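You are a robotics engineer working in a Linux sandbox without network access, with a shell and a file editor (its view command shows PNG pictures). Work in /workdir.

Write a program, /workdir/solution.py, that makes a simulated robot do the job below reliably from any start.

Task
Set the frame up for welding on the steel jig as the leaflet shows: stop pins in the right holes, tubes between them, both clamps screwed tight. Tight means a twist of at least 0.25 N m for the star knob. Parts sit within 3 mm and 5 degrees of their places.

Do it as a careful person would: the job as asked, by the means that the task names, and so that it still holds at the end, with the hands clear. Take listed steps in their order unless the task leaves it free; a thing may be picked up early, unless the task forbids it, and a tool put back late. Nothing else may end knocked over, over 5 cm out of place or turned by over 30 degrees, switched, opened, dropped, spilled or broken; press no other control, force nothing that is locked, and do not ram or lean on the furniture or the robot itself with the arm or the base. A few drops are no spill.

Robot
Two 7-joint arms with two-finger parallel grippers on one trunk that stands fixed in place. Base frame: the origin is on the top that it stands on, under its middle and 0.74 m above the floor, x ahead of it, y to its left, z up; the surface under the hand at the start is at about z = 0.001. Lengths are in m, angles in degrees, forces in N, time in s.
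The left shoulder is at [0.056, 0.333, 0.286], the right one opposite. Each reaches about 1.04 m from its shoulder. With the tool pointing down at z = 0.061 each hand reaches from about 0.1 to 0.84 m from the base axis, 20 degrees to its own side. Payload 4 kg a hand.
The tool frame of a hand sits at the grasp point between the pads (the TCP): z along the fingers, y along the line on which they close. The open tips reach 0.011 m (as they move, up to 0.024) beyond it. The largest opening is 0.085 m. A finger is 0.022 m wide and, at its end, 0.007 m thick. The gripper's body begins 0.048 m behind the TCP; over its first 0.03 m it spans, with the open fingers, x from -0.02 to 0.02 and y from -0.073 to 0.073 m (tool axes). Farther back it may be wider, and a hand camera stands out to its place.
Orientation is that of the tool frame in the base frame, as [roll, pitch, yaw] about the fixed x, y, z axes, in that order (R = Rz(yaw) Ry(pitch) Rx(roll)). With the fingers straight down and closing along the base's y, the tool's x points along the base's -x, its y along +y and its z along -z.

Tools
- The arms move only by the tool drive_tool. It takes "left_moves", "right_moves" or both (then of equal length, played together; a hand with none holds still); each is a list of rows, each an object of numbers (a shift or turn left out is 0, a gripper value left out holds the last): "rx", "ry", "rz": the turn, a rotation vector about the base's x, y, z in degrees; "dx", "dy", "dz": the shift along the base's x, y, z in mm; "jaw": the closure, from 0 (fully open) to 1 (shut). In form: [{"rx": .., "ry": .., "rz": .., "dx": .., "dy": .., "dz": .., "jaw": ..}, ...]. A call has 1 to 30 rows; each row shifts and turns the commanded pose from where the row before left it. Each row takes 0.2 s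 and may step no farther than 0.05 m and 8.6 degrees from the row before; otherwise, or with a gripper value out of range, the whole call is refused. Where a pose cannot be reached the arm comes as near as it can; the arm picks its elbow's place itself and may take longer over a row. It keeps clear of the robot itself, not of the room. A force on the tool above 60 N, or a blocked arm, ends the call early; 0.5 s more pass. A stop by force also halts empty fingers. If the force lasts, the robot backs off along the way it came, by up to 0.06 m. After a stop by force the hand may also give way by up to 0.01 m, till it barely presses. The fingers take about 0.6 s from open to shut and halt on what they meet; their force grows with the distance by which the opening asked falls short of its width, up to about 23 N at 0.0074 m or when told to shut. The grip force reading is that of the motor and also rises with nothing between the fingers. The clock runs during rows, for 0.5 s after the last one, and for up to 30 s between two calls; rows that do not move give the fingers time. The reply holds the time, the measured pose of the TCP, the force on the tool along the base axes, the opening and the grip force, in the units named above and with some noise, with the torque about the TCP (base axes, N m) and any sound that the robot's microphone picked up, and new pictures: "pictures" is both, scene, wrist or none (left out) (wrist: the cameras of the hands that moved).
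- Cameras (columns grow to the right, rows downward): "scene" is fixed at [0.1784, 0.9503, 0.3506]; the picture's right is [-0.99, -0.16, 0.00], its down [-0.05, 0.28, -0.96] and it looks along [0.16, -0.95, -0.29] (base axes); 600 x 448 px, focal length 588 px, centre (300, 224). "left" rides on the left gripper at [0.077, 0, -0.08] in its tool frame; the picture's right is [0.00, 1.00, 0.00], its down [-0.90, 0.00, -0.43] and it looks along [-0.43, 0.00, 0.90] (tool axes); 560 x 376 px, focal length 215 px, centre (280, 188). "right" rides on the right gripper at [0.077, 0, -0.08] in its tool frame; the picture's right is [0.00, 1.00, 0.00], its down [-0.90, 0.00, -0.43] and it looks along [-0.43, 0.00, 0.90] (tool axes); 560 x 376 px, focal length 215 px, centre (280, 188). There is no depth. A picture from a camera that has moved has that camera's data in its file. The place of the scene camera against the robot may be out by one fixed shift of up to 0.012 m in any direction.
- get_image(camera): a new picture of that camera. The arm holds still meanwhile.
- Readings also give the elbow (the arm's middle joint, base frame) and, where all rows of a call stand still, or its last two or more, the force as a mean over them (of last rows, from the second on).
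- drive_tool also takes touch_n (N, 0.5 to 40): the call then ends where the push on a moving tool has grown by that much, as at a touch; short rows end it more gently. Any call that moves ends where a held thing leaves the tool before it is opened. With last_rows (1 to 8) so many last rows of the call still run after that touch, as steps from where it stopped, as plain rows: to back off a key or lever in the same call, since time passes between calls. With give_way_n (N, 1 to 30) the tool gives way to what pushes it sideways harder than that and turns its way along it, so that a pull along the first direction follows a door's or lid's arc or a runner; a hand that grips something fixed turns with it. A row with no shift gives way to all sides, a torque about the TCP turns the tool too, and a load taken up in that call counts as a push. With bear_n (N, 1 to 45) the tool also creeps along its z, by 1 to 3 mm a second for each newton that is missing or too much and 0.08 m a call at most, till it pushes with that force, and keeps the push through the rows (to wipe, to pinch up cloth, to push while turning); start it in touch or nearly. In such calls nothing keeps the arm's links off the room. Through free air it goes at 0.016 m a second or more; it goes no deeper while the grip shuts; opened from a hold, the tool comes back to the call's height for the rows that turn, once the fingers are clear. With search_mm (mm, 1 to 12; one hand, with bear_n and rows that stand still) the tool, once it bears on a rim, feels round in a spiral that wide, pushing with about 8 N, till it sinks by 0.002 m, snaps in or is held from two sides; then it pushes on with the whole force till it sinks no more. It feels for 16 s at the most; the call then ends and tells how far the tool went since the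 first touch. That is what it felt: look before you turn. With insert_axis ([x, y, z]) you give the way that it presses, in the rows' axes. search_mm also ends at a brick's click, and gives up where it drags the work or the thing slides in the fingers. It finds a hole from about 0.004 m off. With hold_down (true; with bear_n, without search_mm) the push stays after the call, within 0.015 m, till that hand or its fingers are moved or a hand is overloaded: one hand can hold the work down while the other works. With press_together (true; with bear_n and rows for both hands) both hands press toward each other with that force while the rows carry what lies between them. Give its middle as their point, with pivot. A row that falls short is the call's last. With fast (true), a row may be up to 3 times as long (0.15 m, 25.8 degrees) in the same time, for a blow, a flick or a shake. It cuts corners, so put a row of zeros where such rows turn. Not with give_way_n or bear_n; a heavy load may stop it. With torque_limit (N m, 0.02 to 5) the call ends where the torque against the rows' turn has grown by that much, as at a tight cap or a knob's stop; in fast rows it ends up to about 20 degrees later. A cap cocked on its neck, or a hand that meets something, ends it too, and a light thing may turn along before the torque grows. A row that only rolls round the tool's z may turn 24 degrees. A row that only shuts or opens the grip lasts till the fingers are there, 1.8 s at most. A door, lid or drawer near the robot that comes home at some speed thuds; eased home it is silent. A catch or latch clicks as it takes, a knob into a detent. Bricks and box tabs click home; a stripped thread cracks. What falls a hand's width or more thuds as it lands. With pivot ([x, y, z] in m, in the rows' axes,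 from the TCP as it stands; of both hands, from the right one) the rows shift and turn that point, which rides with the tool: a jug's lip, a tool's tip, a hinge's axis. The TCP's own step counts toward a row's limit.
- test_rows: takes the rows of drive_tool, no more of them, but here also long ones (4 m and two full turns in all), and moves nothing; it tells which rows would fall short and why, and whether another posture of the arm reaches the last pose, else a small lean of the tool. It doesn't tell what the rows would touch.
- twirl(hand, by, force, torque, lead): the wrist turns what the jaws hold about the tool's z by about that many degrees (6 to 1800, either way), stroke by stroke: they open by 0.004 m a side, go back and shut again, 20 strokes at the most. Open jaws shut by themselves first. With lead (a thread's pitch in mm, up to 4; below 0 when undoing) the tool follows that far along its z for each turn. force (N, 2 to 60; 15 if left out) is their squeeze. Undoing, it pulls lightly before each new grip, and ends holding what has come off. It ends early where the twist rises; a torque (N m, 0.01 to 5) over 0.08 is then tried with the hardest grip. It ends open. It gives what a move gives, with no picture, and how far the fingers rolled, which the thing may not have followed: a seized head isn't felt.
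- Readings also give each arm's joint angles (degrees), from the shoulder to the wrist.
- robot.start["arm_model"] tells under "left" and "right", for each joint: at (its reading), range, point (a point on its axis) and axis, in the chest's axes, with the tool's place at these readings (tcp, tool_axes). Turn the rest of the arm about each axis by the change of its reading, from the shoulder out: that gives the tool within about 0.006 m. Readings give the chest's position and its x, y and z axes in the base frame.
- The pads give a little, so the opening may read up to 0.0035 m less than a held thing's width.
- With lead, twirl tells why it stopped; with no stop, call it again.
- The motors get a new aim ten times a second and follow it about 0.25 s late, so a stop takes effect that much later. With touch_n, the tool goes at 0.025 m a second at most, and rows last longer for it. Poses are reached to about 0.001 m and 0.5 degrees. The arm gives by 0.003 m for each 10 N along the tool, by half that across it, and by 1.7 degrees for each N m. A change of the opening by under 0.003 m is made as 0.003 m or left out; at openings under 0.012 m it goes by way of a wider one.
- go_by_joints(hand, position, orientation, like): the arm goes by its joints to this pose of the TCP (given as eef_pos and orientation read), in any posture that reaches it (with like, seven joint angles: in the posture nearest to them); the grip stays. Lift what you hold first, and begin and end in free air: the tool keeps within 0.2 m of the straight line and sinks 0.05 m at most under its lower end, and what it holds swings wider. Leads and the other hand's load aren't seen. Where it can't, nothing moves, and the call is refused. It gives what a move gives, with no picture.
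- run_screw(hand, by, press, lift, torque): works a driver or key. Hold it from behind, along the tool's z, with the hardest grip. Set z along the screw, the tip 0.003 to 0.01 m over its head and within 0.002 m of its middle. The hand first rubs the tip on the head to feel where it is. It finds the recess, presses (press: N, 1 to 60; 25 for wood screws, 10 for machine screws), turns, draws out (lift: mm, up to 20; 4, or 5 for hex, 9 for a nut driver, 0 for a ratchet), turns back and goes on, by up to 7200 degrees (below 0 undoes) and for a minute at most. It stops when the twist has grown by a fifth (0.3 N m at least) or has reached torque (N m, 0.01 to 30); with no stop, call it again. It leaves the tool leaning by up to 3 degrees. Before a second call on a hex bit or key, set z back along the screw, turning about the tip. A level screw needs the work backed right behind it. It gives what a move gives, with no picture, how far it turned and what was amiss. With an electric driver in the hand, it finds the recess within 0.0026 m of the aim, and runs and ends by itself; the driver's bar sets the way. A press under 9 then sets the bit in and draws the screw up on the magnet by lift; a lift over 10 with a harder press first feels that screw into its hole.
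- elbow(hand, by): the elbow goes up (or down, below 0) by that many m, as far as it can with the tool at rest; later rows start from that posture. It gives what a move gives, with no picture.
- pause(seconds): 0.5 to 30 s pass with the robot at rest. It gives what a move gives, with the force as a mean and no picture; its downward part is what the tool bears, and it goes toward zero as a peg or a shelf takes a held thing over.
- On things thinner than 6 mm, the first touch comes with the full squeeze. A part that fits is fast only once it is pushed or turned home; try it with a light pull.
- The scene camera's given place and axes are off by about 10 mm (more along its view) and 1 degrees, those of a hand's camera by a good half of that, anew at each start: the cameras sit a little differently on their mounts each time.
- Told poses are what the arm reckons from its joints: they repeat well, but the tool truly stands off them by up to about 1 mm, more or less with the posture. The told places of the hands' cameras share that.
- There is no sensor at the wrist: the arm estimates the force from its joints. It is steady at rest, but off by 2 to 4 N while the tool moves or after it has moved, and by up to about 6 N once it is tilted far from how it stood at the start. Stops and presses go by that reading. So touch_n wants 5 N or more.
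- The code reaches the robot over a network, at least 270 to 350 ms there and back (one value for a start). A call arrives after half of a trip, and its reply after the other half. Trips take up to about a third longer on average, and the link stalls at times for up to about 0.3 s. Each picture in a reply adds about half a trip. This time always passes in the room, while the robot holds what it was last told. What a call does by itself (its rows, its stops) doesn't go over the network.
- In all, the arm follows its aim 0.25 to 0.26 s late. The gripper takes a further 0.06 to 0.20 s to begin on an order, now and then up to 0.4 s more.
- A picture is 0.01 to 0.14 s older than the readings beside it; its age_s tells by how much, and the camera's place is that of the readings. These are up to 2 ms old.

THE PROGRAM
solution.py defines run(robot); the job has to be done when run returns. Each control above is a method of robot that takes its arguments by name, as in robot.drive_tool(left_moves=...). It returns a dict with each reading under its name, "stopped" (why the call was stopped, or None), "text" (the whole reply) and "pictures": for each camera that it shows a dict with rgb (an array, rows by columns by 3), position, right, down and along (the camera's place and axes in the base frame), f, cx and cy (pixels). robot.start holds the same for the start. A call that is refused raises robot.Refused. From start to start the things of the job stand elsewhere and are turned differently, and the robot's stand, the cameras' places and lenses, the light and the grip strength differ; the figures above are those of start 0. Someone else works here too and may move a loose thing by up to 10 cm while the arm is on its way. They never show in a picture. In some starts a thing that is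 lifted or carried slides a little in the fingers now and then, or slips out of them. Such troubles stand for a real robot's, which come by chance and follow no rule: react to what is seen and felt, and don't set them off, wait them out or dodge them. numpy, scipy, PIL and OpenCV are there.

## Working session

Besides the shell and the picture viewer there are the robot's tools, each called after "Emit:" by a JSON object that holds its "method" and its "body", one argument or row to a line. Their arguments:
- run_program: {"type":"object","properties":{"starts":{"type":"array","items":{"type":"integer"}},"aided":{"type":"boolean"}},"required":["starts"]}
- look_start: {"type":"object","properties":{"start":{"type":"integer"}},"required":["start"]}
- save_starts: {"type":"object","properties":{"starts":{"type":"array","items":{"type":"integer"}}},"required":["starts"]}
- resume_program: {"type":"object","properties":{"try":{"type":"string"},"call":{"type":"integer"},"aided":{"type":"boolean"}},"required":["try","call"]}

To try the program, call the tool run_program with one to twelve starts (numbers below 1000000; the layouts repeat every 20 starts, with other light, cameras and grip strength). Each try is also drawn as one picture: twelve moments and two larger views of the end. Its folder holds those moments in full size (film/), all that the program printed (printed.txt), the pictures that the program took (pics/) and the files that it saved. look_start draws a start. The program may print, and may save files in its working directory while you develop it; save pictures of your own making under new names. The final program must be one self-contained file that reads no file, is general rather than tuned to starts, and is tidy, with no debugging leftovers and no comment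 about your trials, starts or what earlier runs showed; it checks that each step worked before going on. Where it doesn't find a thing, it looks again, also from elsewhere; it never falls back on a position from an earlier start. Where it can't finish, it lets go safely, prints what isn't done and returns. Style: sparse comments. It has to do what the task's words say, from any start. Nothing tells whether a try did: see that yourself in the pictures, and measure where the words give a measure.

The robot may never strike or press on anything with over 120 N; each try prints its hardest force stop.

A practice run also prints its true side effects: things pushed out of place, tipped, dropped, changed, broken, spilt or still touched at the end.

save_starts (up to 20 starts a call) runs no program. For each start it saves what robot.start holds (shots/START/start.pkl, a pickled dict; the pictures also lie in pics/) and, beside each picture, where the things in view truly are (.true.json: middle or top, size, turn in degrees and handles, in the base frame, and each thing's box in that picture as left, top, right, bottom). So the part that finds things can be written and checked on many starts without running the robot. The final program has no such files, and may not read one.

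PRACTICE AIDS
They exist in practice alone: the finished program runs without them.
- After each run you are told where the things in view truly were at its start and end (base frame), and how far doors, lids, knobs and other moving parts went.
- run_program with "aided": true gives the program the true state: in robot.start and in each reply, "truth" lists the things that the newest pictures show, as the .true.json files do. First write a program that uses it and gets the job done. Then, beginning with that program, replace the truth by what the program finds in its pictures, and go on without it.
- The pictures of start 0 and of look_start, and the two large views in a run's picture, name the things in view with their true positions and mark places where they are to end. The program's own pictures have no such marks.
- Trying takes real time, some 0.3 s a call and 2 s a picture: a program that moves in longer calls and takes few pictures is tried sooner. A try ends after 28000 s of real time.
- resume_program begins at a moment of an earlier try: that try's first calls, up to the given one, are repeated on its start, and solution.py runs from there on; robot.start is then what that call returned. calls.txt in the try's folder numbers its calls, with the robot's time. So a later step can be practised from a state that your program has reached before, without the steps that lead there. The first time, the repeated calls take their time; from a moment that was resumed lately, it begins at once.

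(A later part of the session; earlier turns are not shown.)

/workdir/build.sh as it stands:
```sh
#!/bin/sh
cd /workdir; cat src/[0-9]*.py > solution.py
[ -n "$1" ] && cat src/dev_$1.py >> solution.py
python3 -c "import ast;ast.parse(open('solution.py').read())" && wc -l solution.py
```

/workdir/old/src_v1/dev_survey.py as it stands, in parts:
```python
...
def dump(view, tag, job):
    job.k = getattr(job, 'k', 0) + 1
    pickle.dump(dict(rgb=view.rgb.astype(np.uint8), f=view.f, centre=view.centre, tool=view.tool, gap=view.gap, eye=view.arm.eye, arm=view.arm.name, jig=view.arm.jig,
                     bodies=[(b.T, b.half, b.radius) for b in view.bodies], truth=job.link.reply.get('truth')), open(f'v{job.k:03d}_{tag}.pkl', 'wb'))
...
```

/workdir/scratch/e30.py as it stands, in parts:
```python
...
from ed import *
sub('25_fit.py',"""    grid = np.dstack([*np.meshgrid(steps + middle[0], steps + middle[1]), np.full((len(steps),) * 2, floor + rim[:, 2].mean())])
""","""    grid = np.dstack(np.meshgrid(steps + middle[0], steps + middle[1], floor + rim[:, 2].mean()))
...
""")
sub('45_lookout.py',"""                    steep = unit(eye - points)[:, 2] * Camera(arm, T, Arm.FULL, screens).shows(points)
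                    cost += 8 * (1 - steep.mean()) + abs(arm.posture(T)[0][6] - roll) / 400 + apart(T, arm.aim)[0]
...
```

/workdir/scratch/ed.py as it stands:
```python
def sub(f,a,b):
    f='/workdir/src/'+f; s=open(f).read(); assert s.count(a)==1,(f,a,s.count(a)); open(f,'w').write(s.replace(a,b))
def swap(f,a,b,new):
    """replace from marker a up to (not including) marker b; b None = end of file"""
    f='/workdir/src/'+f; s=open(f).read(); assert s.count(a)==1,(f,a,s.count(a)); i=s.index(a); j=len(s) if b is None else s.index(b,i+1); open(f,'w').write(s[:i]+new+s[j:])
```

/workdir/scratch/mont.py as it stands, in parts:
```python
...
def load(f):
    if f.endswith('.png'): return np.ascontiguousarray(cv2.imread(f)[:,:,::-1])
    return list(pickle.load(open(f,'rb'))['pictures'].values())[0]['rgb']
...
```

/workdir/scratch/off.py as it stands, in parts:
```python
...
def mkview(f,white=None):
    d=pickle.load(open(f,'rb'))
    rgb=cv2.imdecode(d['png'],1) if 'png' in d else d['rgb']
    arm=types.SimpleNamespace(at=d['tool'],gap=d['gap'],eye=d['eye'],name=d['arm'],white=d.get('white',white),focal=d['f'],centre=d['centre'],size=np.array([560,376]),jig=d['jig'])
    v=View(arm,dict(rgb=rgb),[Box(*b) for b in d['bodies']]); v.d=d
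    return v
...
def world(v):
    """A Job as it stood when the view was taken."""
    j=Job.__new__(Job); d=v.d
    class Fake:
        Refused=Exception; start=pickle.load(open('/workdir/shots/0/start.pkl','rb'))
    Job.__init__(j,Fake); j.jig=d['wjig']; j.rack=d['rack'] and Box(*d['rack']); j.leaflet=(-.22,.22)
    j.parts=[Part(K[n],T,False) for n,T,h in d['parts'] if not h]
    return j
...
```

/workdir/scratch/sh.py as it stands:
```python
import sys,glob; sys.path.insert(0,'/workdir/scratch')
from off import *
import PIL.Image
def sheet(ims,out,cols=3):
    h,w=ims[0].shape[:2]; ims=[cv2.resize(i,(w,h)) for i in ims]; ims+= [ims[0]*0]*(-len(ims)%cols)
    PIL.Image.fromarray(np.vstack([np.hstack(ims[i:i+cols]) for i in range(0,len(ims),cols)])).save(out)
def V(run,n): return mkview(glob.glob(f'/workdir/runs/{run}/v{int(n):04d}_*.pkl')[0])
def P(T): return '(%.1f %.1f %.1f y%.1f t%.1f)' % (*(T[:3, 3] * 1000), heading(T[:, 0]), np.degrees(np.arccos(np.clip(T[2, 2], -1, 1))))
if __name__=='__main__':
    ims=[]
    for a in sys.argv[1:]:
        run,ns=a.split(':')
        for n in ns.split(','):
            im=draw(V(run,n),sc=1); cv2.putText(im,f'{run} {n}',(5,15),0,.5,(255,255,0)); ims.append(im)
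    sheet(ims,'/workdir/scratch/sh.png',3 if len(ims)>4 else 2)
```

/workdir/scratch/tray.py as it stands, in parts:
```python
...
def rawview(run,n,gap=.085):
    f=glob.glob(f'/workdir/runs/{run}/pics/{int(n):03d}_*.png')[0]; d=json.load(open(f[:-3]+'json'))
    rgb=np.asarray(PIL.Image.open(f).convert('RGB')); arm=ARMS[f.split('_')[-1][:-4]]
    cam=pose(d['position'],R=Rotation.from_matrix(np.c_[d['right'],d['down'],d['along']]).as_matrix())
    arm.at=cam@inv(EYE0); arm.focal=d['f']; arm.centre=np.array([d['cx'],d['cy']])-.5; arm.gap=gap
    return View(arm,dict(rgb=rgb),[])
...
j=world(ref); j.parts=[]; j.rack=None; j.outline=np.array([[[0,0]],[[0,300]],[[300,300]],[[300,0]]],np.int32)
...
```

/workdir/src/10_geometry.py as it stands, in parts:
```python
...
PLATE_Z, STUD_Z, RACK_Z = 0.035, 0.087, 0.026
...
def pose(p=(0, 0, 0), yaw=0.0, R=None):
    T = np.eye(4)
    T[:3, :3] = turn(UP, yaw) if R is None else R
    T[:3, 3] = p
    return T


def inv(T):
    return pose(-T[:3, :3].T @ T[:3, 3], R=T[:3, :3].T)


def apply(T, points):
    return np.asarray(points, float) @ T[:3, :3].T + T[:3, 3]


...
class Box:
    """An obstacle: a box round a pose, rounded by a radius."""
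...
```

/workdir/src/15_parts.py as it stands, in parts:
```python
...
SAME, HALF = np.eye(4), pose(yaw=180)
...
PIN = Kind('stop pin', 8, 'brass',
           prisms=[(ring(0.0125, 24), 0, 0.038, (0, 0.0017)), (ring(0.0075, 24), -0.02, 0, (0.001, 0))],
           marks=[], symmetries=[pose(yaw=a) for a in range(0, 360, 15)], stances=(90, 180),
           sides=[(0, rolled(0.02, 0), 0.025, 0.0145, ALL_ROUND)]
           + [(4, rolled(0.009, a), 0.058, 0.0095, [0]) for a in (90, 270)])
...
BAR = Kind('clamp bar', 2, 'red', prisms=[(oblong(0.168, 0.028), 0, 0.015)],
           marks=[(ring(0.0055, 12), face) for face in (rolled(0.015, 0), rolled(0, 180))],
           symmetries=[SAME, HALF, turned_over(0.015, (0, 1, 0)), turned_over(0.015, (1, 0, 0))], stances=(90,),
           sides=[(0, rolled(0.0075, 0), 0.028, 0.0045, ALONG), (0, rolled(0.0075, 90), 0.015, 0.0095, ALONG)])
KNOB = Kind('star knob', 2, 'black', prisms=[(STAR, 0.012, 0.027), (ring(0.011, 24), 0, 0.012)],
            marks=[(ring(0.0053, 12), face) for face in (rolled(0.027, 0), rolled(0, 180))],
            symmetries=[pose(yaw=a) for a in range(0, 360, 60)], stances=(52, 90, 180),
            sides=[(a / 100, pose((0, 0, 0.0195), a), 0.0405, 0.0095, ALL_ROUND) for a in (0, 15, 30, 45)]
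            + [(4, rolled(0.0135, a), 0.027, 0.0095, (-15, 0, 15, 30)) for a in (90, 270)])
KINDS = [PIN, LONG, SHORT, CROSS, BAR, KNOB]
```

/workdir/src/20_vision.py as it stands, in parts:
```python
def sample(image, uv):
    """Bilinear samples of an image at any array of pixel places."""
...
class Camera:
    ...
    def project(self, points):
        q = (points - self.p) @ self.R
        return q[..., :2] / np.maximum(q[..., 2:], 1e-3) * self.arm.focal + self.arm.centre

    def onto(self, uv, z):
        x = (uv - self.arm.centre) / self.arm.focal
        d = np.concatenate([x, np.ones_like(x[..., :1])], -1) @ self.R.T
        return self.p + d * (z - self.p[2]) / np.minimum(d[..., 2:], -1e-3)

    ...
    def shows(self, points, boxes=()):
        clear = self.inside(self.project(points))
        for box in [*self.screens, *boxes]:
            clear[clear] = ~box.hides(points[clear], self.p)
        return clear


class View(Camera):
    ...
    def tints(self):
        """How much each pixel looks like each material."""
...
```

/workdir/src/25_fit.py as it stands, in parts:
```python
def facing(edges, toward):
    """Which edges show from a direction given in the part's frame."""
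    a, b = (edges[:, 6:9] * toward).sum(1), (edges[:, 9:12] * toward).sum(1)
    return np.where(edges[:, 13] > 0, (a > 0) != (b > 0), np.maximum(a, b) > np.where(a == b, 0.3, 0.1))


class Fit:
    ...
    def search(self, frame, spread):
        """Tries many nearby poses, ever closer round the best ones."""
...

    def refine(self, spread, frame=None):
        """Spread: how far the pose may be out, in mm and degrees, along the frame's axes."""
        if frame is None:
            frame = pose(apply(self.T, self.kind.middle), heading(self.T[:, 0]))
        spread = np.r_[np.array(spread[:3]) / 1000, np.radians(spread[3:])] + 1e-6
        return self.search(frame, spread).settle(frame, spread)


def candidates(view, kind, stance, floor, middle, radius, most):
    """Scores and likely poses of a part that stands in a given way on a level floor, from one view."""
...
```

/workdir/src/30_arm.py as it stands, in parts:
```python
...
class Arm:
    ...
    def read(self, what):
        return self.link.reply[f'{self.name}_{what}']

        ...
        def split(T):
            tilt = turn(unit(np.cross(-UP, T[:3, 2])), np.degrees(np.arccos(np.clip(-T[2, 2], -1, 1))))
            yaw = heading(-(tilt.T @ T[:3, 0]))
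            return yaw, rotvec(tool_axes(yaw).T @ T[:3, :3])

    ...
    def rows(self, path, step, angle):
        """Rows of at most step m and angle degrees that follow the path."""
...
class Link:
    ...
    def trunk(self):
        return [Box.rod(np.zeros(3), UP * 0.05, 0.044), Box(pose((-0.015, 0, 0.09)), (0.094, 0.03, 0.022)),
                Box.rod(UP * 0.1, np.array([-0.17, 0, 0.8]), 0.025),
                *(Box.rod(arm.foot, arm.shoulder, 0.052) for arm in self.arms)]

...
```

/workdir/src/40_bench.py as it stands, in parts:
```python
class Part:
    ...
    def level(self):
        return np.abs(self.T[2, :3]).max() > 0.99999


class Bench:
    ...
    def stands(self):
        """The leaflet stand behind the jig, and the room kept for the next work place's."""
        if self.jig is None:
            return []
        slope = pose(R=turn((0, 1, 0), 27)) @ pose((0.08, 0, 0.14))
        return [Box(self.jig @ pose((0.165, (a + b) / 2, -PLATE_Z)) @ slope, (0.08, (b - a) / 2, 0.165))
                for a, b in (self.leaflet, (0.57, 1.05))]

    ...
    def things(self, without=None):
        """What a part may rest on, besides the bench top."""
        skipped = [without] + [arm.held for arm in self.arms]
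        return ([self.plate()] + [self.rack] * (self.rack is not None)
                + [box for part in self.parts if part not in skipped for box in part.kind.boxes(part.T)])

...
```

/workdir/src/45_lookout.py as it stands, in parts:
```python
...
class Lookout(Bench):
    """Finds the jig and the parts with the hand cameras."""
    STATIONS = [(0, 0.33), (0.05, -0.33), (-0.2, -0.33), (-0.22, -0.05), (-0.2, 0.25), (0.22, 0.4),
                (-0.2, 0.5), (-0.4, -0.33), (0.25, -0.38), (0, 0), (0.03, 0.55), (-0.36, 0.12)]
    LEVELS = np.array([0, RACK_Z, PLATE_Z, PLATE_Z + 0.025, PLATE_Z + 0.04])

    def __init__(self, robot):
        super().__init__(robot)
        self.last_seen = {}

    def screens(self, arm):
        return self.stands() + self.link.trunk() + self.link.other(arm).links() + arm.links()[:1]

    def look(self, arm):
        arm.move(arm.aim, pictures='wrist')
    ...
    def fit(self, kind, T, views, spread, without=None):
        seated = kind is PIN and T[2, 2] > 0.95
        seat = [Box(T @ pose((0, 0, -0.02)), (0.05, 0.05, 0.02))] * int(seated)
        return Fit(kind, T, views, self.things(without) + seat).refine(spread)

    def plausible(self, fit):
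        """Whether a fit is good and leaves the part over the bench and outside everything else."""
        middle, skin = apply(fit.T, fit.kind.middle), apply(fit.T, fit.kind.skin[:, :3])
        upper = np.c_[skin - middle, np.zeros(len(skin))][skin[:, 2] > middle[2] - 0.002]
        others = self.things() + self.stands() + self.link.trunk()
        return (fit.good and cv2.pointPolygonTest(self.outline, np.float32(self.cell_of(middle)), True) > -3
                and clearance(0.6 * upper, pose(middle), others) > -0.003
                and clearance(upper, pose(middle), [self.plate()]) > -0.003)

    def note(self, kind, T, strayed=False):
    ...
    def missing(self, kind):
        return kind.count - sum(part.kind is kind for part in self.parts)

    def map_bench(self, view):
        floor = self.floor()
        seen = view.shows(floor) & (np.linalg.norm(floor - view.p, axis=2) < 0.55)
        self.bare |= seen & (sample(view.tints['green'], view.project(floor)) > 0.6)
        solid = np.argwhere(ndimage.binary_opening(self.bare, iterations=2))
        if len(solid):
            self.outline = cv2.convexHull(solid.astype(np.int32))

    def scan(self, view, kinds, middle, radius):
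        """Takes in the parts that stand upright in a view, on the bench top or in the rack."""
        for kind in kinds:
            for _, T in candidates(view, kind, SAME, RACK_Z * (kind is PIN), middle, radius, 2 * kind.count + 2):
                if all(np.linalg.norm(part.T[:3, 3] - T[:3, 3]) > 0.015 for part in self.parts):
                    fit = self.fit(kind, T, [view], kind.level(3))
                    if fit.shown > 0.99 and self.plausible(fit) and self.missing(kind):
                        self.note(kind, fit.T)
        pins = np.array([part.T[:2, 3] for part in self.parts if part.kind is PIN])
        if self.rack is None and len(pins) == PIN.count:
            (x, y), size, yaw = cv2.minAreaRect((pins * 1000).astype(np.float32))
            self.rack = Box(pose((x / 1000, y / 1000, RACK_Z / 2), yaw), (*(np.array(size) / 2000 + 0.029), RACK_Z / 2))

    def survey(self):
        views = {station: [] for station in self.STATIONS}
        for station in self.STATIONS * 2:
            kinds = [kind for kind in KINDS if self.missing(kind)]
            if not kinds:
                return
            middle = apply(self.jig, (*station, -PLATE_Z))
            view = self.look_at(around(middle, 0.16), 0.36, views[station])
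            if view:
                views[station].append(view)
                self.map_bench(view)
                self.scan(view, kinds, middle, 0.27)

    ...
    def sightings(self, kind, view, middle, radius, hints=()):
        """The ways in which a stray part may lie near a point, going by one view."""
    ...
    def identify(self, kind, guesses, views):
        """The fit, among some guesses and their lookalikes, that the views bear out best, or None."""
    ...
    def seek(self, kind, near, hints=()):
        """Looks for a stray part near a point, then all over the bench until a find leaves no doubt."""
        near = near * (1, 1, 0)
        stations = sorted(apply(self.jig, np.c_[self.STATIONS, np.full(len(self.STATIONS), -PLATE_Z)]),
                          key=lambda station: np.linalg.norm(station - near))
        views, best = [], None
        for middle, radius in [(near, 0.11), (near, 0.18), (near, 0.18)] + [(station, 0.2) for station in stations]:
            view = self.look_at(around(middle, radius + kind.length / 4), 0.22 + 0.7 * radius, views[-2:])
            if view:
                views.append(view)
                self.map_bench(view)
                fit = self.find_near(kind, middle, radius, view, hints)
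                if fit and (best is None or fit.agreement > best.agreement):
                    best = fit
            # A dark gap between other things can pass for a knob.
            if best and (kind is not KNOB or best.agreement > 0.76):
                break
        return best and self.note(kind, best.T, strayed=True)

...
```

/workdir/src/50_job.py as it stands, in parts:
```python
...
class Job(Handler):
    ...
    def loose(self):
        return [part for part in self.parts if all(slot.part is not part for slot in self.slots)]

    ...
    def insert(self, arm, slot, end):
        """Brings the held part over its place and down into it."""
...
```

View /workdir/scratch/sh.png

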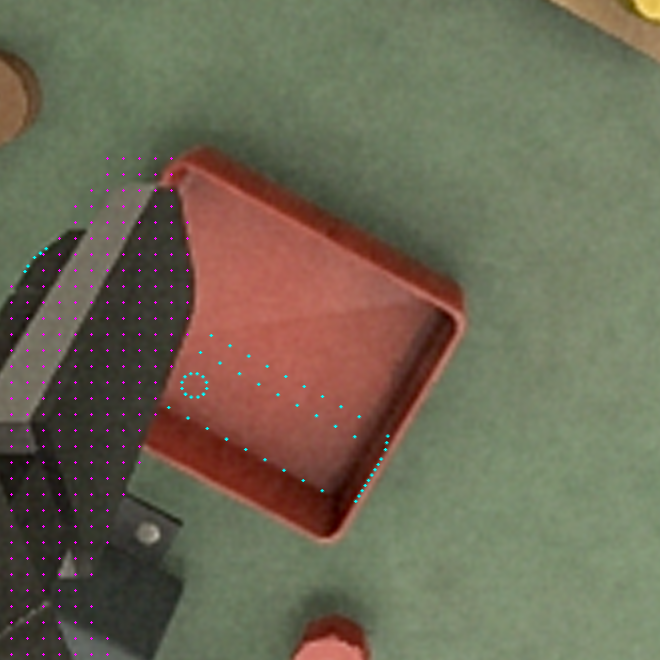

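```bash
cd /workdir && nproc && ls runs/02[0-3]_*/v*_survey.pkl | wc -l && ls runs/02[0-3]_*/v*_{seek,find_near}.pkl | wc -l; grep -h "SEEK" runs/0{1[2-9],2[0-3]}_*/log.txt | awk '{print $4,$5}' | sort | uniq -c; grep "SEEK clamp" runs/0{1[2-9],2[0-3]}_*/log.txt | cut -c1-200; python3 - <<'EOF'
import json,glob
print(json.load(open(glob.glob('/workdir/shots/14/pics/*.true.json')[0]))['things'][:3])
EOF
```

```text
2
229
319
     27 clamp bar
      7 cross tube
     20 long tube
     55 short tube
     27 star knob
     25 stop pin
runs/014_start6/log.txt:[465 911s] SEEK clamp bar [-0.061 -0.351  0.008] ('(-60.9 -350.5 0.0 y102.1 t0.0)', 'err[ 0.1 -0.5 -0.5] yaw-78.0 tilt0')
runs/014_start8/log.txt:[408 714s] SEEK clamp bar [ 0.216 -0.457  0.086] ('(216.7 -457.7 0.0 y-177.8 t0.0)', 'err[-0.3  0.3 -0.5] yaw2.0 tilt0')
runs/019_start17/log.txt:[128 1448s] SEEK clamp bar [ 0.381 -0.094  0.067] ('(379.9 -94.6 74.2 y-179.3 t9.3)', 'err[ 0.1 -0.5 -1.4] yaw-179.0 tilt9')
runs/019_start17/log.txt:[217 1561s] SEEK clamp bar [ 0.381 -0.095  0.083] ('(380.1 -96.1 76.2 y0.5 t11.4)', 'err[-0.5 -0.6 -0.4] yaw-179.0 tilt11')
runs/019_start17/log.txt:[305 1673s] SEEK clamp bar [ 0.382 -0.095  0.083] ('(380.2 -95.8 75.6 y-179.3 t10.4)', 'err[ 0.4 -0.3 -1. ] yaw-179.0 tilt10')
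runs/019_start17/log.txt:[393 1785s] SEEK clamp bar [ 0.382 -0.095  0.082] ('(380.3 -95.6 76.0 y-179.6 t11.2)', 'err[-0.5  0.2 -0.7] yaw-179.0 tilt11')
runs/019_start17/log.txt:[478 1892s] SEEK clamp bar [ 0.381 -0.094  0.145] ('(405.5 -138.8 65.9 y31.3 t5.8)', 'err[ 0.2  0.2 -0.7] yaw-149.0 tilt6')
runs/019_start17/log.txt:[566 2006s] SEEK clamp bar [ 0.406 -0.139  0.073] ('(405.2 -139.7 66.1 y-148.9 t5.7)', 'err[-0.1  0.4 -0.5] yaw-149.0 tilt6')
runs/019_start17/log.txt:[654 2118s] SEEK clamp bar [ 0.406 -0.14   0.073] ('(405.8 -140.1 65.9 y30.8 t5.3)', 'err[-0.5  0.1 -0.6] yaw-149.0 tilt6')
runs/019_start17/log.txt:[742 2229s] SEEK clamp bar [ 0.406 -0.141  0.073] ('(405.6 -140.8 65.8 y30.8 t5.3)', 'err[ 0.2  0.4 -0.7] yaw-149.0 tilt6')
runs/019_start17/log.txt:[830 2338s] SEEK clamp bar [ 0.405 -0.142  0.073] ('(404.3 -141.2 66.0 y-149.0 t5.5)', 'err[ 0.  -0.2 -0.5] yaw-149.0 tilt6')
runs/019_start17/log.txt:[918 2450s] SEEK clamp bar [ 0.404 -0.141  0.073] ('(403.9 -141.9 66.2 y30.9 t5.7)', 'err[-0.4  0.2 -0.4] yaw-149.0 tilt6')
runs/019_start17/log.txt:[1006 2563s] SEEK clamp bar [ 0.403 -0.141  0.073] ('(402.3 -141.2 66.1 y30.8 t5.0)', 'err[-0.1 -0.  -0.4] yaw-149.0 tilt5')
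runs/019_start17/log.txt:[1094 2672s] SEEK clamp bar [ 0.405 -0.142  0.074] ('(404.7 -142.6 66.1 y31.1 t5.5)', 'err[ 0.4  0.5 -0.5] yaw-149.0 tilt6')
runs/019_start17/log.txt:[1182 2781s] SEEK clamp bar [ 0.408 -0.144  0.073] ('(406.7 -144.3 65.9 y-148.9 t5.3)', 'err[ 0.3 -0.2 -0.6] yaw-149.0 tilt6')
runs/019_start17/log.txt:[1271 2897s] SEEK clamp bar [ 0.408 -0.144  0.074] ('(407.7 -145.1 65.6 y30.9 t5.2)', 'err[ 0.3  0.1 -0.9] yaw-149.0 tilt6')
runs/019_start17/log.txt:[1363 3028s] SEEK clamp bar [ 0.41  -0.144  0.073] ('(410.1 -144.8 65.6 y30.8 t5.2)', 'err[-0.3  0.5  0.1] yaw-149.0 tilt6')
runs/019_start17/log.txt:[1452 3142s] SEEK clamp bar [ 0.412 -0.144  0.073] ('(414.2 -141.5 61.3 y-148.5 t16.3)', 'err[-0.4  0.5 -0.5] yaw-148.0 tilt18')
runs/019_start17/log.txt:[1541 3255s] SEEK clamp bar [ 0.414 -0.145  0.068] ('(413.8 -143.6 61.0 y31.8 t17.2)', 'err[0.1 0.2 0.2] yaw-148.0 tilt18')
runs/019_start17/log.txt:[1630 3370s] SEEK clamp bar [ 0.416 -0.146  0.068] ('(414.6 -144.1 61.0 y-148.3 t15.7)', 'err[-0.2  0.8  0.2] yaw-148.0 tilt18')
runs/019_start17/log.txt:[1719 3485s] SEEK clamp bar [ 0.414 -0.145  0.068] ('(414.0 -143.5 61.0 y32.5 t17.0)', 'err[0.4 0.3 0.1] yaw-148.0 tilt18')
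runs/019_start17/log.txt:[1808 3598s] SEEK clamp bar [ 0.415 -0.146  0.068] ('(414.2 -143.5 61.2 y-147.4 t16.7)', 'err[0.5 0.4 0.3] yaw-147.0 tilt18')
runs/019_start17/log.txt:[1897 3712s] SEEK clamp bar [ 0.414 -0.145  0.068] ('(413.5 -143.0 60.8 y-147.5 t17.4)', 'err[-0.2  0.8 -0.1] yaw-147.0 tilt18')
runs/019_start17/log.txt:[1986 3828s] SEEK clamp bar [ 0.413 -0.144  0.068] ('(412.9 -142.2 60.4 y-147.4 t17.2)', 'err[ 0.3  0.6 -0.4] yaw-147.0 tilt18')
runs/019_start17/log.txt:[2074 3942s] SEEK clamp bar [ 0.413 -0.144  0.068] ('(412.2 -141.9 60.9 y-147.4 t17.0)', 'err[-0.4  0.9  0. ] yaw-147.0 tilt18')
runs/019_start17/log.txt:[2168 4074s] SEEK clamp bar [ 0.413 -0.144  0.068] ('(411.8 -141.1 60.5 y32.4 t17.4)', 'err[-0.8  0.7 -0.4] yaw-147.0 tilt18')
runs/020_start20/log.txt:[484 908s] SEEK clamp bar [ 0.213 -0.25   0.007] ('(187.1 -165.0 0.0 y107.8 t0.0)', 'err[ 0.1  1.  -0.5] yaw108.0 tilt0')
[{'name': 'stop pin', 'centre': [0.288, 0.464, 0.035], 'size': [0.025, 0.025, 0.058], 'yaw': -90.0, 'tilt': 0, 'foot_top_z': [0.006, 0.064], 'box': [193, 301, 209, 327]}, {'name': 'stop pin', 'centre': [0.35, 0.464, 0.035], 'size': [0.025, 0.025, 0.058], 'yaw': -90.0, 'tilt': 0, 'foot_top_z': [0.006, 0.064], 'box': [168, 290, 184, 316]}, {'name': 'stop pin', 'centre': [0.412, 0.464, 0.035], 'size': [0.025, 0.025, 0.058], 'yaw': -90.0, 'tilt': 0, 'foot_top_z': [0.006, 0.064], 'box': [144, 281, 160, 306]}]
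```

```bash
cd /workdir && cat > scratch/scanstat.py <<'EOF'
import sys; sys.path.insert(0,'/workdir/scratch')
from sh import *
import multiprocessing as mp, os
def halo(f):
    rim = apply(f.T, f.kind.skin[:, :3] + 0.008 * f.kind.skin[:, 3:]); out=[]
    for view in f.views:
        hull=cv2.convexHull(np.float32(view.project(apply(f.T,f.kind.balls[:,:3]))))
        uv=view.project(rim); ok=view.shows(rim,f.boxes)&np.array([cv2.pointPolygonTest(hull,np.float32(p),True)<-2 for p in uv])
        if ok.any(): out.append(sample(view.tints[f.kind.colour],uv[ok]))
    return np.concatenate(out).mean() if out else -1
def frac(f):
    v=f.views[0]; E=f.kind.edges; E=E[facing(E,f.T[2,:3]+.001)&(np.abs(E[:,3:6]@f.T[2,:3])<.7)]
    return v.shows(apply(f.T,E[:,:3])).mean()
def one(run):
    picks=sorted(glob.glob(run+'/v*_pick.pkl'))
    if not picks: return []
    truth=pickle.load(open(picks[0],'rb'))['parts']; rows=[]
    for f in sorted(glob.glob(run+'/v*_survey.pkl')):
        v=mkview(f); j=world(v); j.parts=[]; j.rack=None; j.leaflet=v.d.get('leaflet',(-.22,.22)); j.outline=np.array([[[0,0]],[[0,300]],[[300,300]],[[300,0]]],np.int32)
        st=min(j.STATIONS,key=lambda s:np.linalg.norm((apply(j.jig,(*s,0))-v.p)[:2])); m=apply(j.jig,(*st,-PLATE_Z))
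        for kind in KINDS:
            for sc,T in candidates(v,kind,SAME,RACK_Z*(kind is PIN),m,.27,2*kind.count+2):
                ft=j.fit(kind,T,[v],kind.level(3))
                if ft.agreement>.4 and ft.shown>.7:
                    d=min([np.linalg.norm(ft.T[:3,3]-U[:3,3]) for n,U,h in truth if n==kind.name]+[9])
                    rows.append((f,kind.name,d,ft.shown,ft.agreement,ft.tint,j.plausible(ft),halo(ft),frac(ft),P(inv(j.jig)@ft.T)))
    return rows
if __name__=='__main__':
    runs=sorted(glob.glob('/workdir/runs/02[0-3]_*'))
    with mp.Pool(2) as p: rows=sum(p.map(one,runs),[])
    pickle.dump(rows,open('/workdir/scratch/scanstat.pkl','wb'))
EOF
OMP_NUM_THREADS=1 OPENBLAS_NUM_THREADS=1 timeout 570 python3 scratch/scanstat.py; ls -la scratch/scanstat.pkl
```

```text
-rw-r--r-- 1 agent agent 363823 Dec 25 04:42 scratch/scanstat.pkl
```

```bash
cd /workdir && cat > scratch/ss2.py <<'EOF'
import pickle,numpy as np
rows=pickle.load(open('/workdir/scratch/scanstat.pkl','rb'))
np.set_printoptions(precision=2,suppress=True,linewidth=200)
for k in sorted({r[1] for r in rows}):
    R=[r for r in rows if r[1]==k and r[3]>.99]
    t=np.array([r[4:6]+r[7:9] for r in R if r[2]<.006 and r[6]]); print(k,'true',len(t))
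    for i,n in enumerate(('ag','tint','halo','frac')): print('   ',n,np.percentile(t[:,i],[0,1,5,25,50,75,95,99,100]))
    F=sorted([r for r in R if r[2]>=.006],key=lambda r:-r[4])
    print('  false',len(F),'plausible',sum(r[6] for r in F))
    for r in F[:9]: print('     ',r[0][14:-11],'d%.0f ag%.2f ti%.2f %s halo%.2f frac%.2f'%(r[2]*1000,*r[4:9]),r[9])
EOF
python3 scratch/ss2.py
```

```text
clamp bar true 133
    ag [0.61 0.65 0.9  0.97 0.99 1.   1.   1.   1.  ]
    tint [0.51 0.58 0.81 0.95 0.96 0.96 0.97 0.97 0.97]
    halo [0. 0. 0. 0. 0. 0. 0. 0. 0.]
    frac [0.79 0.83 0.94 1.   1.   1.   1.   1.   1.  ]
  false 35 plausible 0
      021_start25/v0054 d30 ag0.68 ti0.27 False halo0.16 frac1.00 (-221.9 -279.8 -35.0 y66.5 t0.0)
      022_start1050/v0055 d88 ag0.57 ti0.59 False halo0.15 frac0.87 (-75.1 -267.8 -35.0 y76.4 t0.0)
      020_start25/v0054 d29 ag0.54 ti0.30 False halo0.19 frac1.00 (-223.2 -279.3 -35.0 y68.6 t0.0)
      020_start34/v0064 d81 ag0.52 ti0.69 False halo0.17 frac0.82 (-198.6 -263.9 -35.0 y18.5 t0.0)
      023_start1252/v0054 d81 ag0.51 ti0.53 False halo0.20 frac1.00 (-88.8 -311.5 -35.0 y82.4 t0.0)
      020_start34/v0052 d81 ag0.50 ti0.53 False halo0.00 frac1.00 (-198.7 -264.6 -35.0 y18.5 t0.0)
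      023_start1555/v0061 d89 ag0.50 ti0.46 False halo0.16 frac1.00 (-63.4 -303.9 -35.0 y81.2 t0.0)
      021_start19/v0063 d80 ag0.48 ti0.47 False halo0.16 frac1.00 (-154.0 -304.2 -35.0 y76.2 t0.0)
      023_start1555/v0054 d80 ag0.47 ti0.47 False halo0.16 frac1.00 (-65.2 -312.7 -35.0 y81.4 t0.0)
cross tube true 60
    ag [0.69 0.82 0.91 0.95 0.98 0.99 1.   1.   1.  ]
    tint [0.75 0.79 0.82 0.89 0.93 0.97 0.98 0.98 0.98]
    halo [0.   0.   0.   0.   0.   0.01 0.09 0.15 0.19]
    frac [1. 1. 1. 1. 1. 1. 1. 1. 1.]
  false 31 plausible 0
      022_start141/v0071 d257 ag0.51 ti0.76 False halo0.36 frac1.00 (-59.8 -230.0 -35.0 y0.8 t0.0)
      022_start1151/v0127 d683 ag0.50 ti0.68 False halo0.36 frac1.00 (-2.5 222.0 -35.0 y-3.0 t0.0)
      020_start25/v0071 d241 ag0.50 ti0.77 False halo0.71 frac1.00 (-97.7 -234.1 -35.0 y176.5 t0.0)
      022_start646/v0052 d665 ag0.50 ti0.89 False halo0.22 frac1.00 (-53.5 231.6 -35.0 y4.3 t0.0)
      020_start20/v0056 d206 ag0.50 ti0.81 False halo0.26 frac1.00 (-4.5 -234.6 -35.0 y12.9 t0.0)
      020_start22/v0067 d304 ag0.48 ti0.75 False halo0.27 frac1.00 (-74.3 -221.0 -35.0 y-179.4 t0.0)
      021_start25/v0071 d240 ag0.48 ti0.77 False halo0.71 frac0.97 (-98.4 -234.1 -35.0 y176.8 t0.0)
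      022_start949/v0064 d692 ag0.47 ti0.90 False halo0.13 frac1.00 (-95.7 223.1 -35.0 y4.5 t0.0)
      020_start23/v0066 d267 ag0.47 ti0.75 False halo0.39 frac1.00 (-73.0 -231.2 -35.0 y176.4 t0.0)
long tube true 142
    ag [0.66 0.66 0.81 0.9  0.95 0.98 1.   1.   1.  ]
    tint [0.66 0.69 0.72 0.83 0.93 0.95 0.96 0.96 0.96]
    halo [0.   0.   0.   0.   0.   0.02 0.07 0.24 0.41]
    frac [0.57 0.62 0.84 1.   1.   1.   1.   1.   1.  ]
  false 85 plausible 0
      022_start1050/v0055 d123 ag0.64 ti0.63 False halo0.34 frac0.90 (-177.3 -220.3 -35.0 y179.7 t0.0)
      022_start949/v0051 d224 ag0.61 ti0.82 False halo0.07 frac0.81 (170.2 -84.7 -35.0 y87.9 t0.0)
      022_start1050/v0055 d119 ag0.57 ti0.45 False halo0.00 frac1.00 (49.7 -281.3 -35.0 y-11.0 t0.0)
      021_start19/v0056 d71 ag0.56 ti0.53 False halo0.11 frac1.00 (23.5 -163.4 -35.0 y-146.9 t0.0)
      021_start25/v0054 d138 ag0.55 ti0.53 False halo0.28 frac1.00 (15.9 -368.2 -35.0 y158.3 t0.0)
      021_start37/v0057 d212 ag0.55 ti0.68 False halo0.09 frac0.87 (167.2 -137.9 -35.0 y87.4 t0.0)
      023_start2269/v0050 d225 ag0.54 ti0.79 False halo0.11 frac0.79 (171.8 -84.3 -35.0 y88.2 t0.0)
      020_start23/v0063 d67 ag0.54 ti0.54 False halo0.00 frac1.00 (24.2 -296.2 -35.0 y3.5 t0.0)
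      020_start37/v0056 d216 ag0.52 ti0.85 False halo0.11 frac0.81 (166.5 -128.1 -35.0 y86.5 t0.0)
short tube true 161
    ag [0.61 0.67 0.75 0.95 0.99 1.   1.   1.   1.  ]
    tint [0.74 0.75 0.78 0.88 0.95 0.96 0.96 0.96 0.96]
    halo [0.   0.   0.   0.   0.   0.03 0.15 0.2  0.25]
    frac [0.65 0.84 0.98 1.   1.   1.   1.   1.   1.  ]
  false 202 plausible 5
      023_start1959/v0057 d67 ag0.67 ti0.73 True halo0.11 frac1.00 (56.3 -426.7 -35.0 y173.0 t0.0)
      023_start1656/v0054 d124 ag0.64 ti0.69 True halo0.00 frac1.00 (-54.2 -422.3 -35.0 y-177.9 t0.0)
      020_start19/v0056 d67 ag0.64 ti0.73 True halo0.07 frac1.00 (56.1 -426.5 -35.0 y172.9 t0.0)
      023_start1454/v0047 d462 ag0.64 ti0.84 False halo0.11 frac0.94 (167.6 156.4 -35.0 y-87.9 t0.0)
      020_start23/v0063 d101 ag0.64 ti0.69 True halo0.00 frac1.00 (77.4 -448.2 -35.0 y165.7 t0.0)
      023_start1353/v0060 d66 ag0.62 ti0.70 True halo0.00 frac1.00 (37.5 -433.0 -35.0 y166.3 t0.0)
      023_start2168/v0060 d93 ag0.59 ti0.71 False halo0.00 frac1.00 (63.5 -445.6 -35.0 y172.2 t0.0)
      022_start1151/v0140 d933 ag0.59 ti0.41 False halo0.00 frac0.59 (183.5 626.7 -35.0 y90.2 t0.0)
      021_start25/v0062 d56 ag0.59 ti0.72 False halo0.00 frac1.00 (68.3 -405.9 -35.0 y-179.8 t0.0)
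star knob true 142
    ag [0.61 0.67 0.79 0.92 0.95 0.99 1.   1.   1.  ]
    tint [0.46 0.49 0.54 0.67 0.82 0.9  0.94 0.97 0.97]
    halo [0.   0.   0.   0.   0.   0.   0.06 0.11 0.13]
    frac [0.81 0.93 1.   1.   1.   1.   1.   1.   1.  ]
  false 53 plausible 5
      020_start25/v0071 d317 ag0.89 ti0.87 True halo0.00 frac1.00 (-165.9 129.0 -35.0 y23.5 t0.0)
      022_start1050/v0052 d559 ag0.71 ti0.68 True halo0.23 frac1.00 (4.1 -191.3 -35.0 y64.0 t0.0)
      020_start22/v0064 d552 ag0.70 ti0.53 False halo0.18 frac1.00 (-12.0 -190.3 -35.0 y62.9 t0.0)
      021_start2/v0064 d553 ag0.70 ti0.53 True halo0.32 frac0.81 (-11.3 -191.3 -35.0 y57.2 t0.0)
      020_start37/v0056 d629 ag0.64 ti0.80 False halo0.25 frac1.00 (0.1 -184.0 -35.0 y-15.8 t0.0)
      023_start1656/v0058 d413 ag0.62 ti0.83 True halo0.46 frac1.00 (-479.9 -48.5 -35.0 y40.9 t0.0)
      022_start1050/v0055 d552 ag0.62 ti0.92 False halo0.62 frac1.00 (0.3 -181.8 -35.0 y13.0 t0.0)
      021_start9/v0054 d591 ag0.61 ti0.47 True halo0.13 frac1.00 (-9.7 -191.4 -35.0 y58.4 t0.0)
      020_start34/v0052 d577 ag0.59 ti0.69 False halo0.23 frac1.00 (-2.0 -188.8 -35.0 y59.9 t0.0)
stop pin true 689
    ag [0.6  0.72 0.8  0.9  0.95 0.99 1.   1.   1.  ]
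    tint [0.44 0.65 0.89 0.96 0.96 0.96 0.97 0.97 0.97]
    halo [0.   0.   0.   0.   0.   0.   0.02 0.06 0.14]
    frac [0.88 1.   1.   1.   1.   1.   1.   1.   1.  ]
  false 123 plausible 1
      020_start22/v0084 d323 ag0.72 ti0.51 False halo0.00 frac0.88 (189.3 666.9 -9.0 y-5.5 t0.0)
      022_start848/v0076 d280 ag0.70 ti0.43 False halo0.00 frac0.92 (188.7 622.3 -9.0 y-12.3 t0.0)
      022_start646/v0080 d286 ag0.67 ti0.63 False halo0.00 frac1.00 (184.8 629.0 -9.0 y-10.8 t0.0)
      022_start40/v0082 d21 ag0.65 ti0.43 True halo0.00 frac1.00 (109.1 313.7 -9.0 y-3.5 t0.0)
      022_start1151/v0072 d31 ag0.62 ti0.39 False halo0.49 frac1.00 (59.3 288.4 -9.0 y2.3 t0.0)
      021_start6/v0082 d21 ag0.61 ti0.43 False halo0.00 frac1.00 (105.5 318.6 -9.0 y-12.0 t0.0)
      023_start2269/v0075 d340 ag0.60 ti0.31 False halo0.00 frac1.00 (9.7 697.6 -9.0 y10.5 t0.0)
      022_start1151/v0072 d29 ag0.60 ti0.41 False halo0.20 frac1.00 (4.6 288.5 -9.0 y6.6 t0.0)
      022_start949/v0064 d9 ag0.59 ti0.94 False halo0.00 frac1.00 (-94.5 350.4 -9.0 y8.6 t0.0)
```

```bash
cd /workdir && grep -n "class Box" -A48 src/10_geometry.py; python3 - <<'EOF'
import glob,re,collections,numpy as np
out=collections.defaultdict(list)
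for f in sorted(glob.glob('/workdir/runs/02[0-3]_*/log.txt')+glob.glob('/workdir/runs/01[5-9]_*/log.txt')):
    L=open(f).read().split('\n'); last=[]
    for l in L:
        if 'view seek' in l: last=[]
        m=re.search(r'fit (identify|levelled) .* ag([\d.]+)',l)
        if m: last.append(float(m[2]))
        m=re.search(r'SEEK (\w+ \w+) .*\] (.*)',l)
        if m and last and m[2]!='None': out[m[1]].append((max(last),f[14:-8]))
for k,v in out.items(): print(k,len(v),np.round(sorted(a for a,_ in v),2))
EOF
```

```text
95:class Box:
96-    """An obstacle: a box round a pose, rounded by a radius."""
97-
98-    def __init__(self, T, half, radius=0.0):
99-        self.T, self.half, self.radius = T, np.array(half, float), radius
100-
101-    @classmethod
102-    def rod(cls, a, b, radius):
103-        z = unit(b - a)
104-        x = unit(np.cross(z, (0.6, 0.8, 0.01)))
105-        return cls(pose((a + b) / 2, R=np.c_[x, np.cross(z, x), z]),
106-                   (0, 0, np.linalg.norm(b - a) / 2), radius)
107-
108-    def moved(self, T):
109-        return Box(T @ self.T, self.half, self.radius)
110-
111-    @property
112-    def top(self):
113-        return self.T[2, 3] + np.abs(self.T[2, :3]) @ self.half + self.radius
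114-
115-    def local(self, points):
116-        return (points - self.T[:3, 3]) @ self.T[:3, :3]
117-
118-    def distance(self, points):
119-        d = np.abs(self.local(points)) - self.half
120-        return np.linalg.norm(np.maximum(d, 0), axis=-1) + np.minimum(d.max(-1), 0) - self.radius
121-
122-    def hides(self, points, eye):
123-        start = self.local(eye)
124-        way = self.local(points) - start + 1e-9
125-        half = (self.half + 0.85 * self.radius) * np.sign(way)
126-        enter, leave = ((-half - start) / way).max(-1), ((half - start) / way).min(-1)
127-        return (enter < leave) & (leave > 0) & (enter < 0.985)
128-
129-
130-def clearance(balls, T, obstacles):
131-    """The least distance from balls (x, y, z, radius) carried by the poses T to the obstacles."""
132-    T = np.reshape(T, (-1, 4, 4))
133-    points = balls[:, :3] @ T[:, :3, :3].transpose(0, 2, 1) + T[:, None, :3, 3]
134-    middle = points.mean((0, 1))
135-    reach = (np.linalg.norm(points - middle, axis=-1) + balls[:, 3]).max()
136-    least = 0.1
137-    for box in obstacles:
138-        if box.distance(middle) - reach < least:
139-            least = min(least, (box.distance(points) - balls[:, 3]).min())
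140-    return least
141-
142-
143-def tip_reach(gap):
short tube 30 [0.87 0.88 0.88 0.89 0.9  0.9  0.93 0.94 0.96 0.97 0.97 0.98 0.98 0.99
 0.99 0.99 0.99 0.99 0.99 0.99 0.99 0.99 0.99 0.99 0.99 0.99 0.99 1.
 1.   1.  ]
cross tube 7 [0.69 0.89 0.9  0.94 0.97 0.99 1.  ]
star knob 23 [0.63 0.71 0.72 0.77 0.8  0.8  0.81 0.82 0.83 0.85 0.85 0.86 0.87 0.88
 0.89 0.89 0.89 0.92 0.92 0.93 0.95 0.96 0.96]
clamp bar 25 [0.71 0.71 0.71 0.74 0.74 0.74 0.78 0.78 0.8  0.85 0.91 0.92 0.93 0.93
 0.94 0.95 0.96 0.96 0.97 0.97 0.97 0.97 0.98 0.98 0.99]
stop pin 22 [0.77 0.79 0.84 0.86 0.88 0.89 0.89 0.9  0.93 0.95 0.95 0.97 0.98 0.98
 0.99 1.   1.   1.   1.   1.   1.   1.  ]
long tube 18 [0.84 0.9  0.9  0.9  0.94 0.95 0.96 0.96 0.97 0.97 0.97 0.98 0.99 0.99
 1.   1.   1.   1.  ]
```

```bash
cd /workdir && python3 - <<'EOF'
import sys; sys.path.insert(0,'scratch')
from ed import *
sub('25_fit.py','''    def refine(self, spread, frame=None):''','''    def spill(self):
        """How much of the part's colour lies on the bench top just outside its outline."""
        rim = apply(self.T, self.kind.skin[:, :3] + 0.009 * self.kind.skin[:, 3:])
        boxes = [Box(box.T, box.half + 0.003, box.radius) for box in [*self.boxes, *self.kind.boxes(self.T)]]
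        tints = [np.zeros(3)]
        for view in self.views:
            behind = view.onto(view.project(rim), -0.004)
            tints.append(sample(view.tints[self.kind.colour], view.project(behind[view.shows(behind, boxes)])))
        return np.concatenate(tints).mean()

    def refine(self, spread, frame=None):''')
sub('45_lookout.py','''        others = self.things() + self.stands() + self.link.trunk()
        return (fit.good and''','''        others = self.things() + self.stands() + self.link.trunk()
        # The wall of a red tray can pass for a bar.
        if fit.kind is BAR and fit.spill() > 0.1:
            return False
        return (fit.good and''')
sub('45_lookout.py','''    def scan(self, view, kinds, middle, radius):''','''    def scan(self, view, kinds, middle, radius, least):''')
sub('45_lookout.py','''if fit.shown > 0.99 and self.plausible(fit) and self.missing(kind):''','''if fit.shown > 0.99 and fit.agreement > least and self.plausible(fit) and self.missing(kind):''')
sub('45_lookout.py','''        for station in self.STATIONS * 2:''','''        for least, station in product((self.SURE, 0.6), self.STATIONS):''')
sub('45_lookout.py','''self.scan(view, kinds, middle, 0.27)''','''self.scan(view, kinds, middle, 0.27, least)''')
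sub('45_lookout.py','''            # A dark gap between other things can pass for a knob.
            if best and (kind is not KNOB or best.agreement > 0.76):''','''            if best and best.agreement > self.SURE:''')
sub('45_lookout.py','''PLATE_Z + 0.04])
''','''PLATE_Z + 0.04])
    SURE = 0.76
''')
EOF
cat > scratch/tray3.py <<'EOF'
import sys; sys.path.insert(0,'/workdir/scratch')
from tray import *
v=rawview('024_start5154',60)
f=j.fit(BAR,pose((.3608,.712,0),173),[v],BAR.level(1)); print('survey',P(f.T),'%.2f spill %.2f'%(f.agreement,f.spill()))
# every look of the failed search: what does it make of the tray now?
for a,b in ((443,447),(447,451),(454,457),(485,488),(491,494),(498,502),(506,509),(513,516),(519,522),(525,529)):
    va,vb=rawview('024_start5154',a),rawview('024_start5154',b)
    m=np.array([.33,.68,0]); s=j.sightings(BAR,va,m,.15)
    g=[f.T for f in s[:8]]+[f.T for f in j.sightings(BAR,vb,m,.1)[:4]]
    fits=sorted([j.fit(BAR,T,[va,vb],BAR.loose(4)) for T in g],key=lambda f:-f.agreement)
    print(a,b,[(round(f.agreement,2),round(f.spill(),2)) for f in fits[:6]],'->',j.identify(BAR,g,[va,vb]))
EOF
python3 scratch/tray3.py
```

```text
left True (380.3 105.8 35.0 y0.1 t0.0) [111.75  108.781  99.686]
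right True (381.2 105.4 35.0 y0.0 t0.0) [126.094 126.094 113.908]
survey (360.7 713.5 0.0 y174.1 t0.0) 0.56 spill 0.37
443 447 [(np.float64(0.55), np.float64(0.45)), (np.float64(0.55), np.float64(0.32)), (np.float64(0.53), np.float64(0.34)), (np.float64(0.48), np.float64(0.32)), (np.float64(0.42), np.float64(0.3)), (np.float64(0.25), np.float64(0.19))] -> None
447 451 [(np.float64(0.57), np.float64(0.41)), (np.float64(0.55), np.float64(0.23)), (np.float64(0.53), np.float64(0.26)), (np.float64(0.52), np.float64(0.33)), (np.float64(0.47), np.float64(0.24)), (np.float64(0.45), np.float64(0.36))] -> None
454 457 [(np.float64(0.68), np.float64(0.32)), (np.float64(0.59), np.float64(0.29)), (np.float64(0.51), np.float64(0.23)), (np.float64(0.5), np.float64(0.25)), (np.float64(0.49), np.float64(0.32)), (np.float64(0.46), np.float64(0.26))] -> None
485 488 [(np.float64(0.54), np.float64(0.33)), (np.float64(0.5), np.float64(0.41)), (np.float64(0.5), np.float64(0.4)), (np.float64(0.5), np.float64(0.21)), (np.float64(0.35), np.float64(0.2)), (np.float64(0.33), np.float64(0.22))] -> None
491 494 [(np.float64(0.54), np.float64(0.45)), (np.float64(0.51), np.float64(0.3)), (np.float64(0.5), np.float64(0.24)), (np.float64(0.47), np.float64(0.39)), (np.float64(0.46), np.float64(0.4)), (np.float64(0.43), np.float64(0.18))] -> None
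498 502 [(np.float64(0.52), np.float64(0.28)), (np.float64(0.45), np.float64(0.38)), (np.float64(0.42), np.float64(0.31)), (np.float64(0.4), np.float64(0.28)), (np.float64(0.4), np.float64(0.33)), (np.float64(0.39), np.float64(0.29))] -> None
506 509 [(np.float64(0.52), np.float64(0.29)), (np.float64(0.51), np.float64(0.37)), (np.float64(0.47), np.float64(0.36)), (np.float64(0.47), np.float64(0.36)), (np.float64(0.46), np.float64(0.36)), (np.float64(0.43), np.float64(0.55))] -> None
513 516 [(np.float64(0.6), np.float64(0.36)), (np.float64(0.49), np.float64(0.45)), (np.float64(0.45), np.float64(0.28)), (np.float64(0.44), np.float64(0.29)), (np.float64(0.43), np.float64(0.26)), (np.float64(0.42), np.float64(0.38))] -> None
519 522 [(np.float64(0.57), np.float64(0.35)), (np.float64(0.53), np.float64(0.24)), (np.float64(0.49), np.float64(0.24)), (np.float64(0.46), np.float64(0.35)), (np.float64(0.43), np.float64(0.16))] -> None
525 529 [(np.float64(0.57), np.float64(0.51)), (np.float64(0.52), np.float64(0.35)), (np.float64(0.52), np.float64(0.36)), (np.float64(0.49), np.float64(0.26)), (np.float64(0.41), np.float64(0.56)), (np.float64(0.39), np.float64(0.5))] -> None
```

```bash
cd /workdir && cat > scratch/scansim.py <<'EOF'
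import sys; sys.path.insert(0,'/workdir/scratch')
from sh import *
import multiprocessing as mp
def one(run):
    picks=sorted(glob.glob(run+'/v*_pick.pkl'))
    if not picks: return ''
    truth=pickle.load(open(picks[0],'rb'))['parts']; j=None; sp=[]
    for f in sorted(glob.glob(run+'/v*_survey.pkl')):
        v=mkview(f)
        if j is None: j=world(v); j.parts=[]; j.rack=None; j.leaflet=v.d.get('leaflet',(-.22,.22))
        st=min(j.STATIONS,key=lambda s:np.linalg.norm((apply(j.jig,(*s,0))-v.p)[:2])); m=apply(j.jig,(*st,-PLATE_Z))
        j.map_bench(v); j.scan(v,[k for k in KINDS if j.missing(k)],m,.27,j.SURE)
        sp+=[j.fit(BAR,p.T,[v],BAR.level(1),p).spill() for p in j.parts if p.kind is BAR]
    bad=[(p.kind.name,P(p.T)) for p in j.parts if min([np.linalg.norm(p.T[:3,3]-U[:3,3]) for n,U,h in truth if n==p.kind.name]+[9])>.006]
    return f"{run[14:]} missing {[(k.name,j.missing(k)) for k in KINDS if j.missing(k)]} bad {bad} spill {max(sp+[0]):.2f}"
if __name__=='__main__':
    with mp.Pool(2) as p: print('\n'.join(p.map(one,sorted(glob.glob('/workdir/runs/02[0-3]_*')))))
    import re
    for run in ('019_start17','020_start20'):
        out=[]
        for l in open(f'/workdir/runs/{run}/log.txt'):
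            if 'SEEK clamp' in l:
                n=int(l[1:].split()[0]); fs=sorted(glob.glob(f'/workdir/runs/{run}/v*.pkl'))
                a=[f for f in fs if int(f.split('/')[-1][1:5])<=n][-2:]; b=[f for f in fs if int(f.split('/')[-1][1:5])>n][0]
                vs=[mkview(f) for f in a]; j=world(vs[1]); T=[T for k,T,h in mkview(b).d['parts'] if k=='clamp bar'][-1]
                out.append(round(float(j.fit(BAR,T,vs,BAR.loose(1)).spill()),2))
        print(run,out)
EOF
OMP_NUM_THREADS=1 OPENBLAS_NUM_THREADS=1 timeout 570 python3 scratch/scansim.py
```

```text
020_start18 missing [] bad [] spill 0.00
020_start19 missing [('stop pin', 1)] bad [] spill 0.00
020_start20 missing [('clamp bar', 2)] bad [] spill 0.00
020_start21 missing [] bad [] spill 0.00
020_start22 missing [] bad [] spill 0.00
020_start23 missing [] bad [] spill 0.00
020_start24 missing [('stop pin', 2), ('long tube', 1)] bad [] spill 0.00
020_start25 missing [('stop pin', 3), ('clamp bar', 1), ('star knob', 1)] bad [('star knob', '(215.1 233.8 0.0 y22.7 t0.0)')] spill 0.00
020_start26 missing [] bad [] spill 0.00
020_start28 missing [('long tube', 1)] bad [] spill 0.00
020_start34 missing [] bad [] spill 0.00
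020_start37 missing [] bad [] spill 0.00
021_start1 missing [('stop pin', 1)] bad [] spill 0.00
021_start13 missing [] bad [] spill 0.00
021_start19 missing [('stop pin', 1), ('star knob', 1)] bad [] spill 0.00
021_start2 missing [] bad [] spill 0.00
021_start25 missing [('stop pin', 1), ('clamp bar', 1), ('star knob', 2)] bad [] spill 0.00
021_start37 missing [] bad [] spill 0.00
021_start6 missing [] bad [] spill 0.00
021_start9 missing [] bad [] spill 0.00
022_start1050 missing [] bad [] spill 0.00
022_start1151 missing [] bad [] spill 0.00
022_start141 missing [] bad [] spill 0.00
022_start242 missing [] bad [] spill 0.00
022_start343 missing [] bad [] spill 0.00
022_start40 missing [] bad [] spill 0.00
022_start444 missing [] bad [] spill 0.00
022_start545 missing [] bad [] spill 0.00
022_start646 missing [] bad [] spill 0.00
022_start747 missing [('clamp bar', 1)] bad [] spill 0.00
022_start848 missing [('long tube', 1)] bad [] spill 0.00
022_start949 missing [('short tube', 1)] bad [] spill 0.00
023_start1252 missing [] bad [] spill 0.00
023_start1353 missing [] bad [] spill 0.00
023_start1454 missing [] bad [] spill 0.00
023_start1555 missing [] bad [] spill 0.00
023_start1656 missing [] bad [] spill 0.00
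023_start1757 missing [] bad [] spill 0.00
023_start1858 missing [('stop pin', 1)] bad [] spill 0.00
023_start1959 missing [] bad [] spill 0.00
023_start2061 missing [('stop pin', 1), ('clamp bar', 1)] bad [] spill 0.00
023_start2168 missing [('long tube', 1)] bad [] spill 0.00
023_start2269 missing [] bad [] spill 0.00
023_start2366 missing [('clamp bar', 1)] bad [] spill 0.00
019_start17 [0.0, 0.0, 0.0, 0.0, 0.0, 0.0, 0.0, 0.0, 0.0, 0.0, 0.0, 0.0, 0.0, 0.0, 0.0, 0.0, 0.0, 0.0, 0.0, 0.0, 0.0, 0.0, 0.0, 0.0]
020_start20 [0.0]
```

```bash
cd /workdir && ./build.sh log && python3 -c "import ast;ast.parse(open('solution.py').read())" && wc -l solution.py
```

```text
1981 solution.py
1981 solution.py
```

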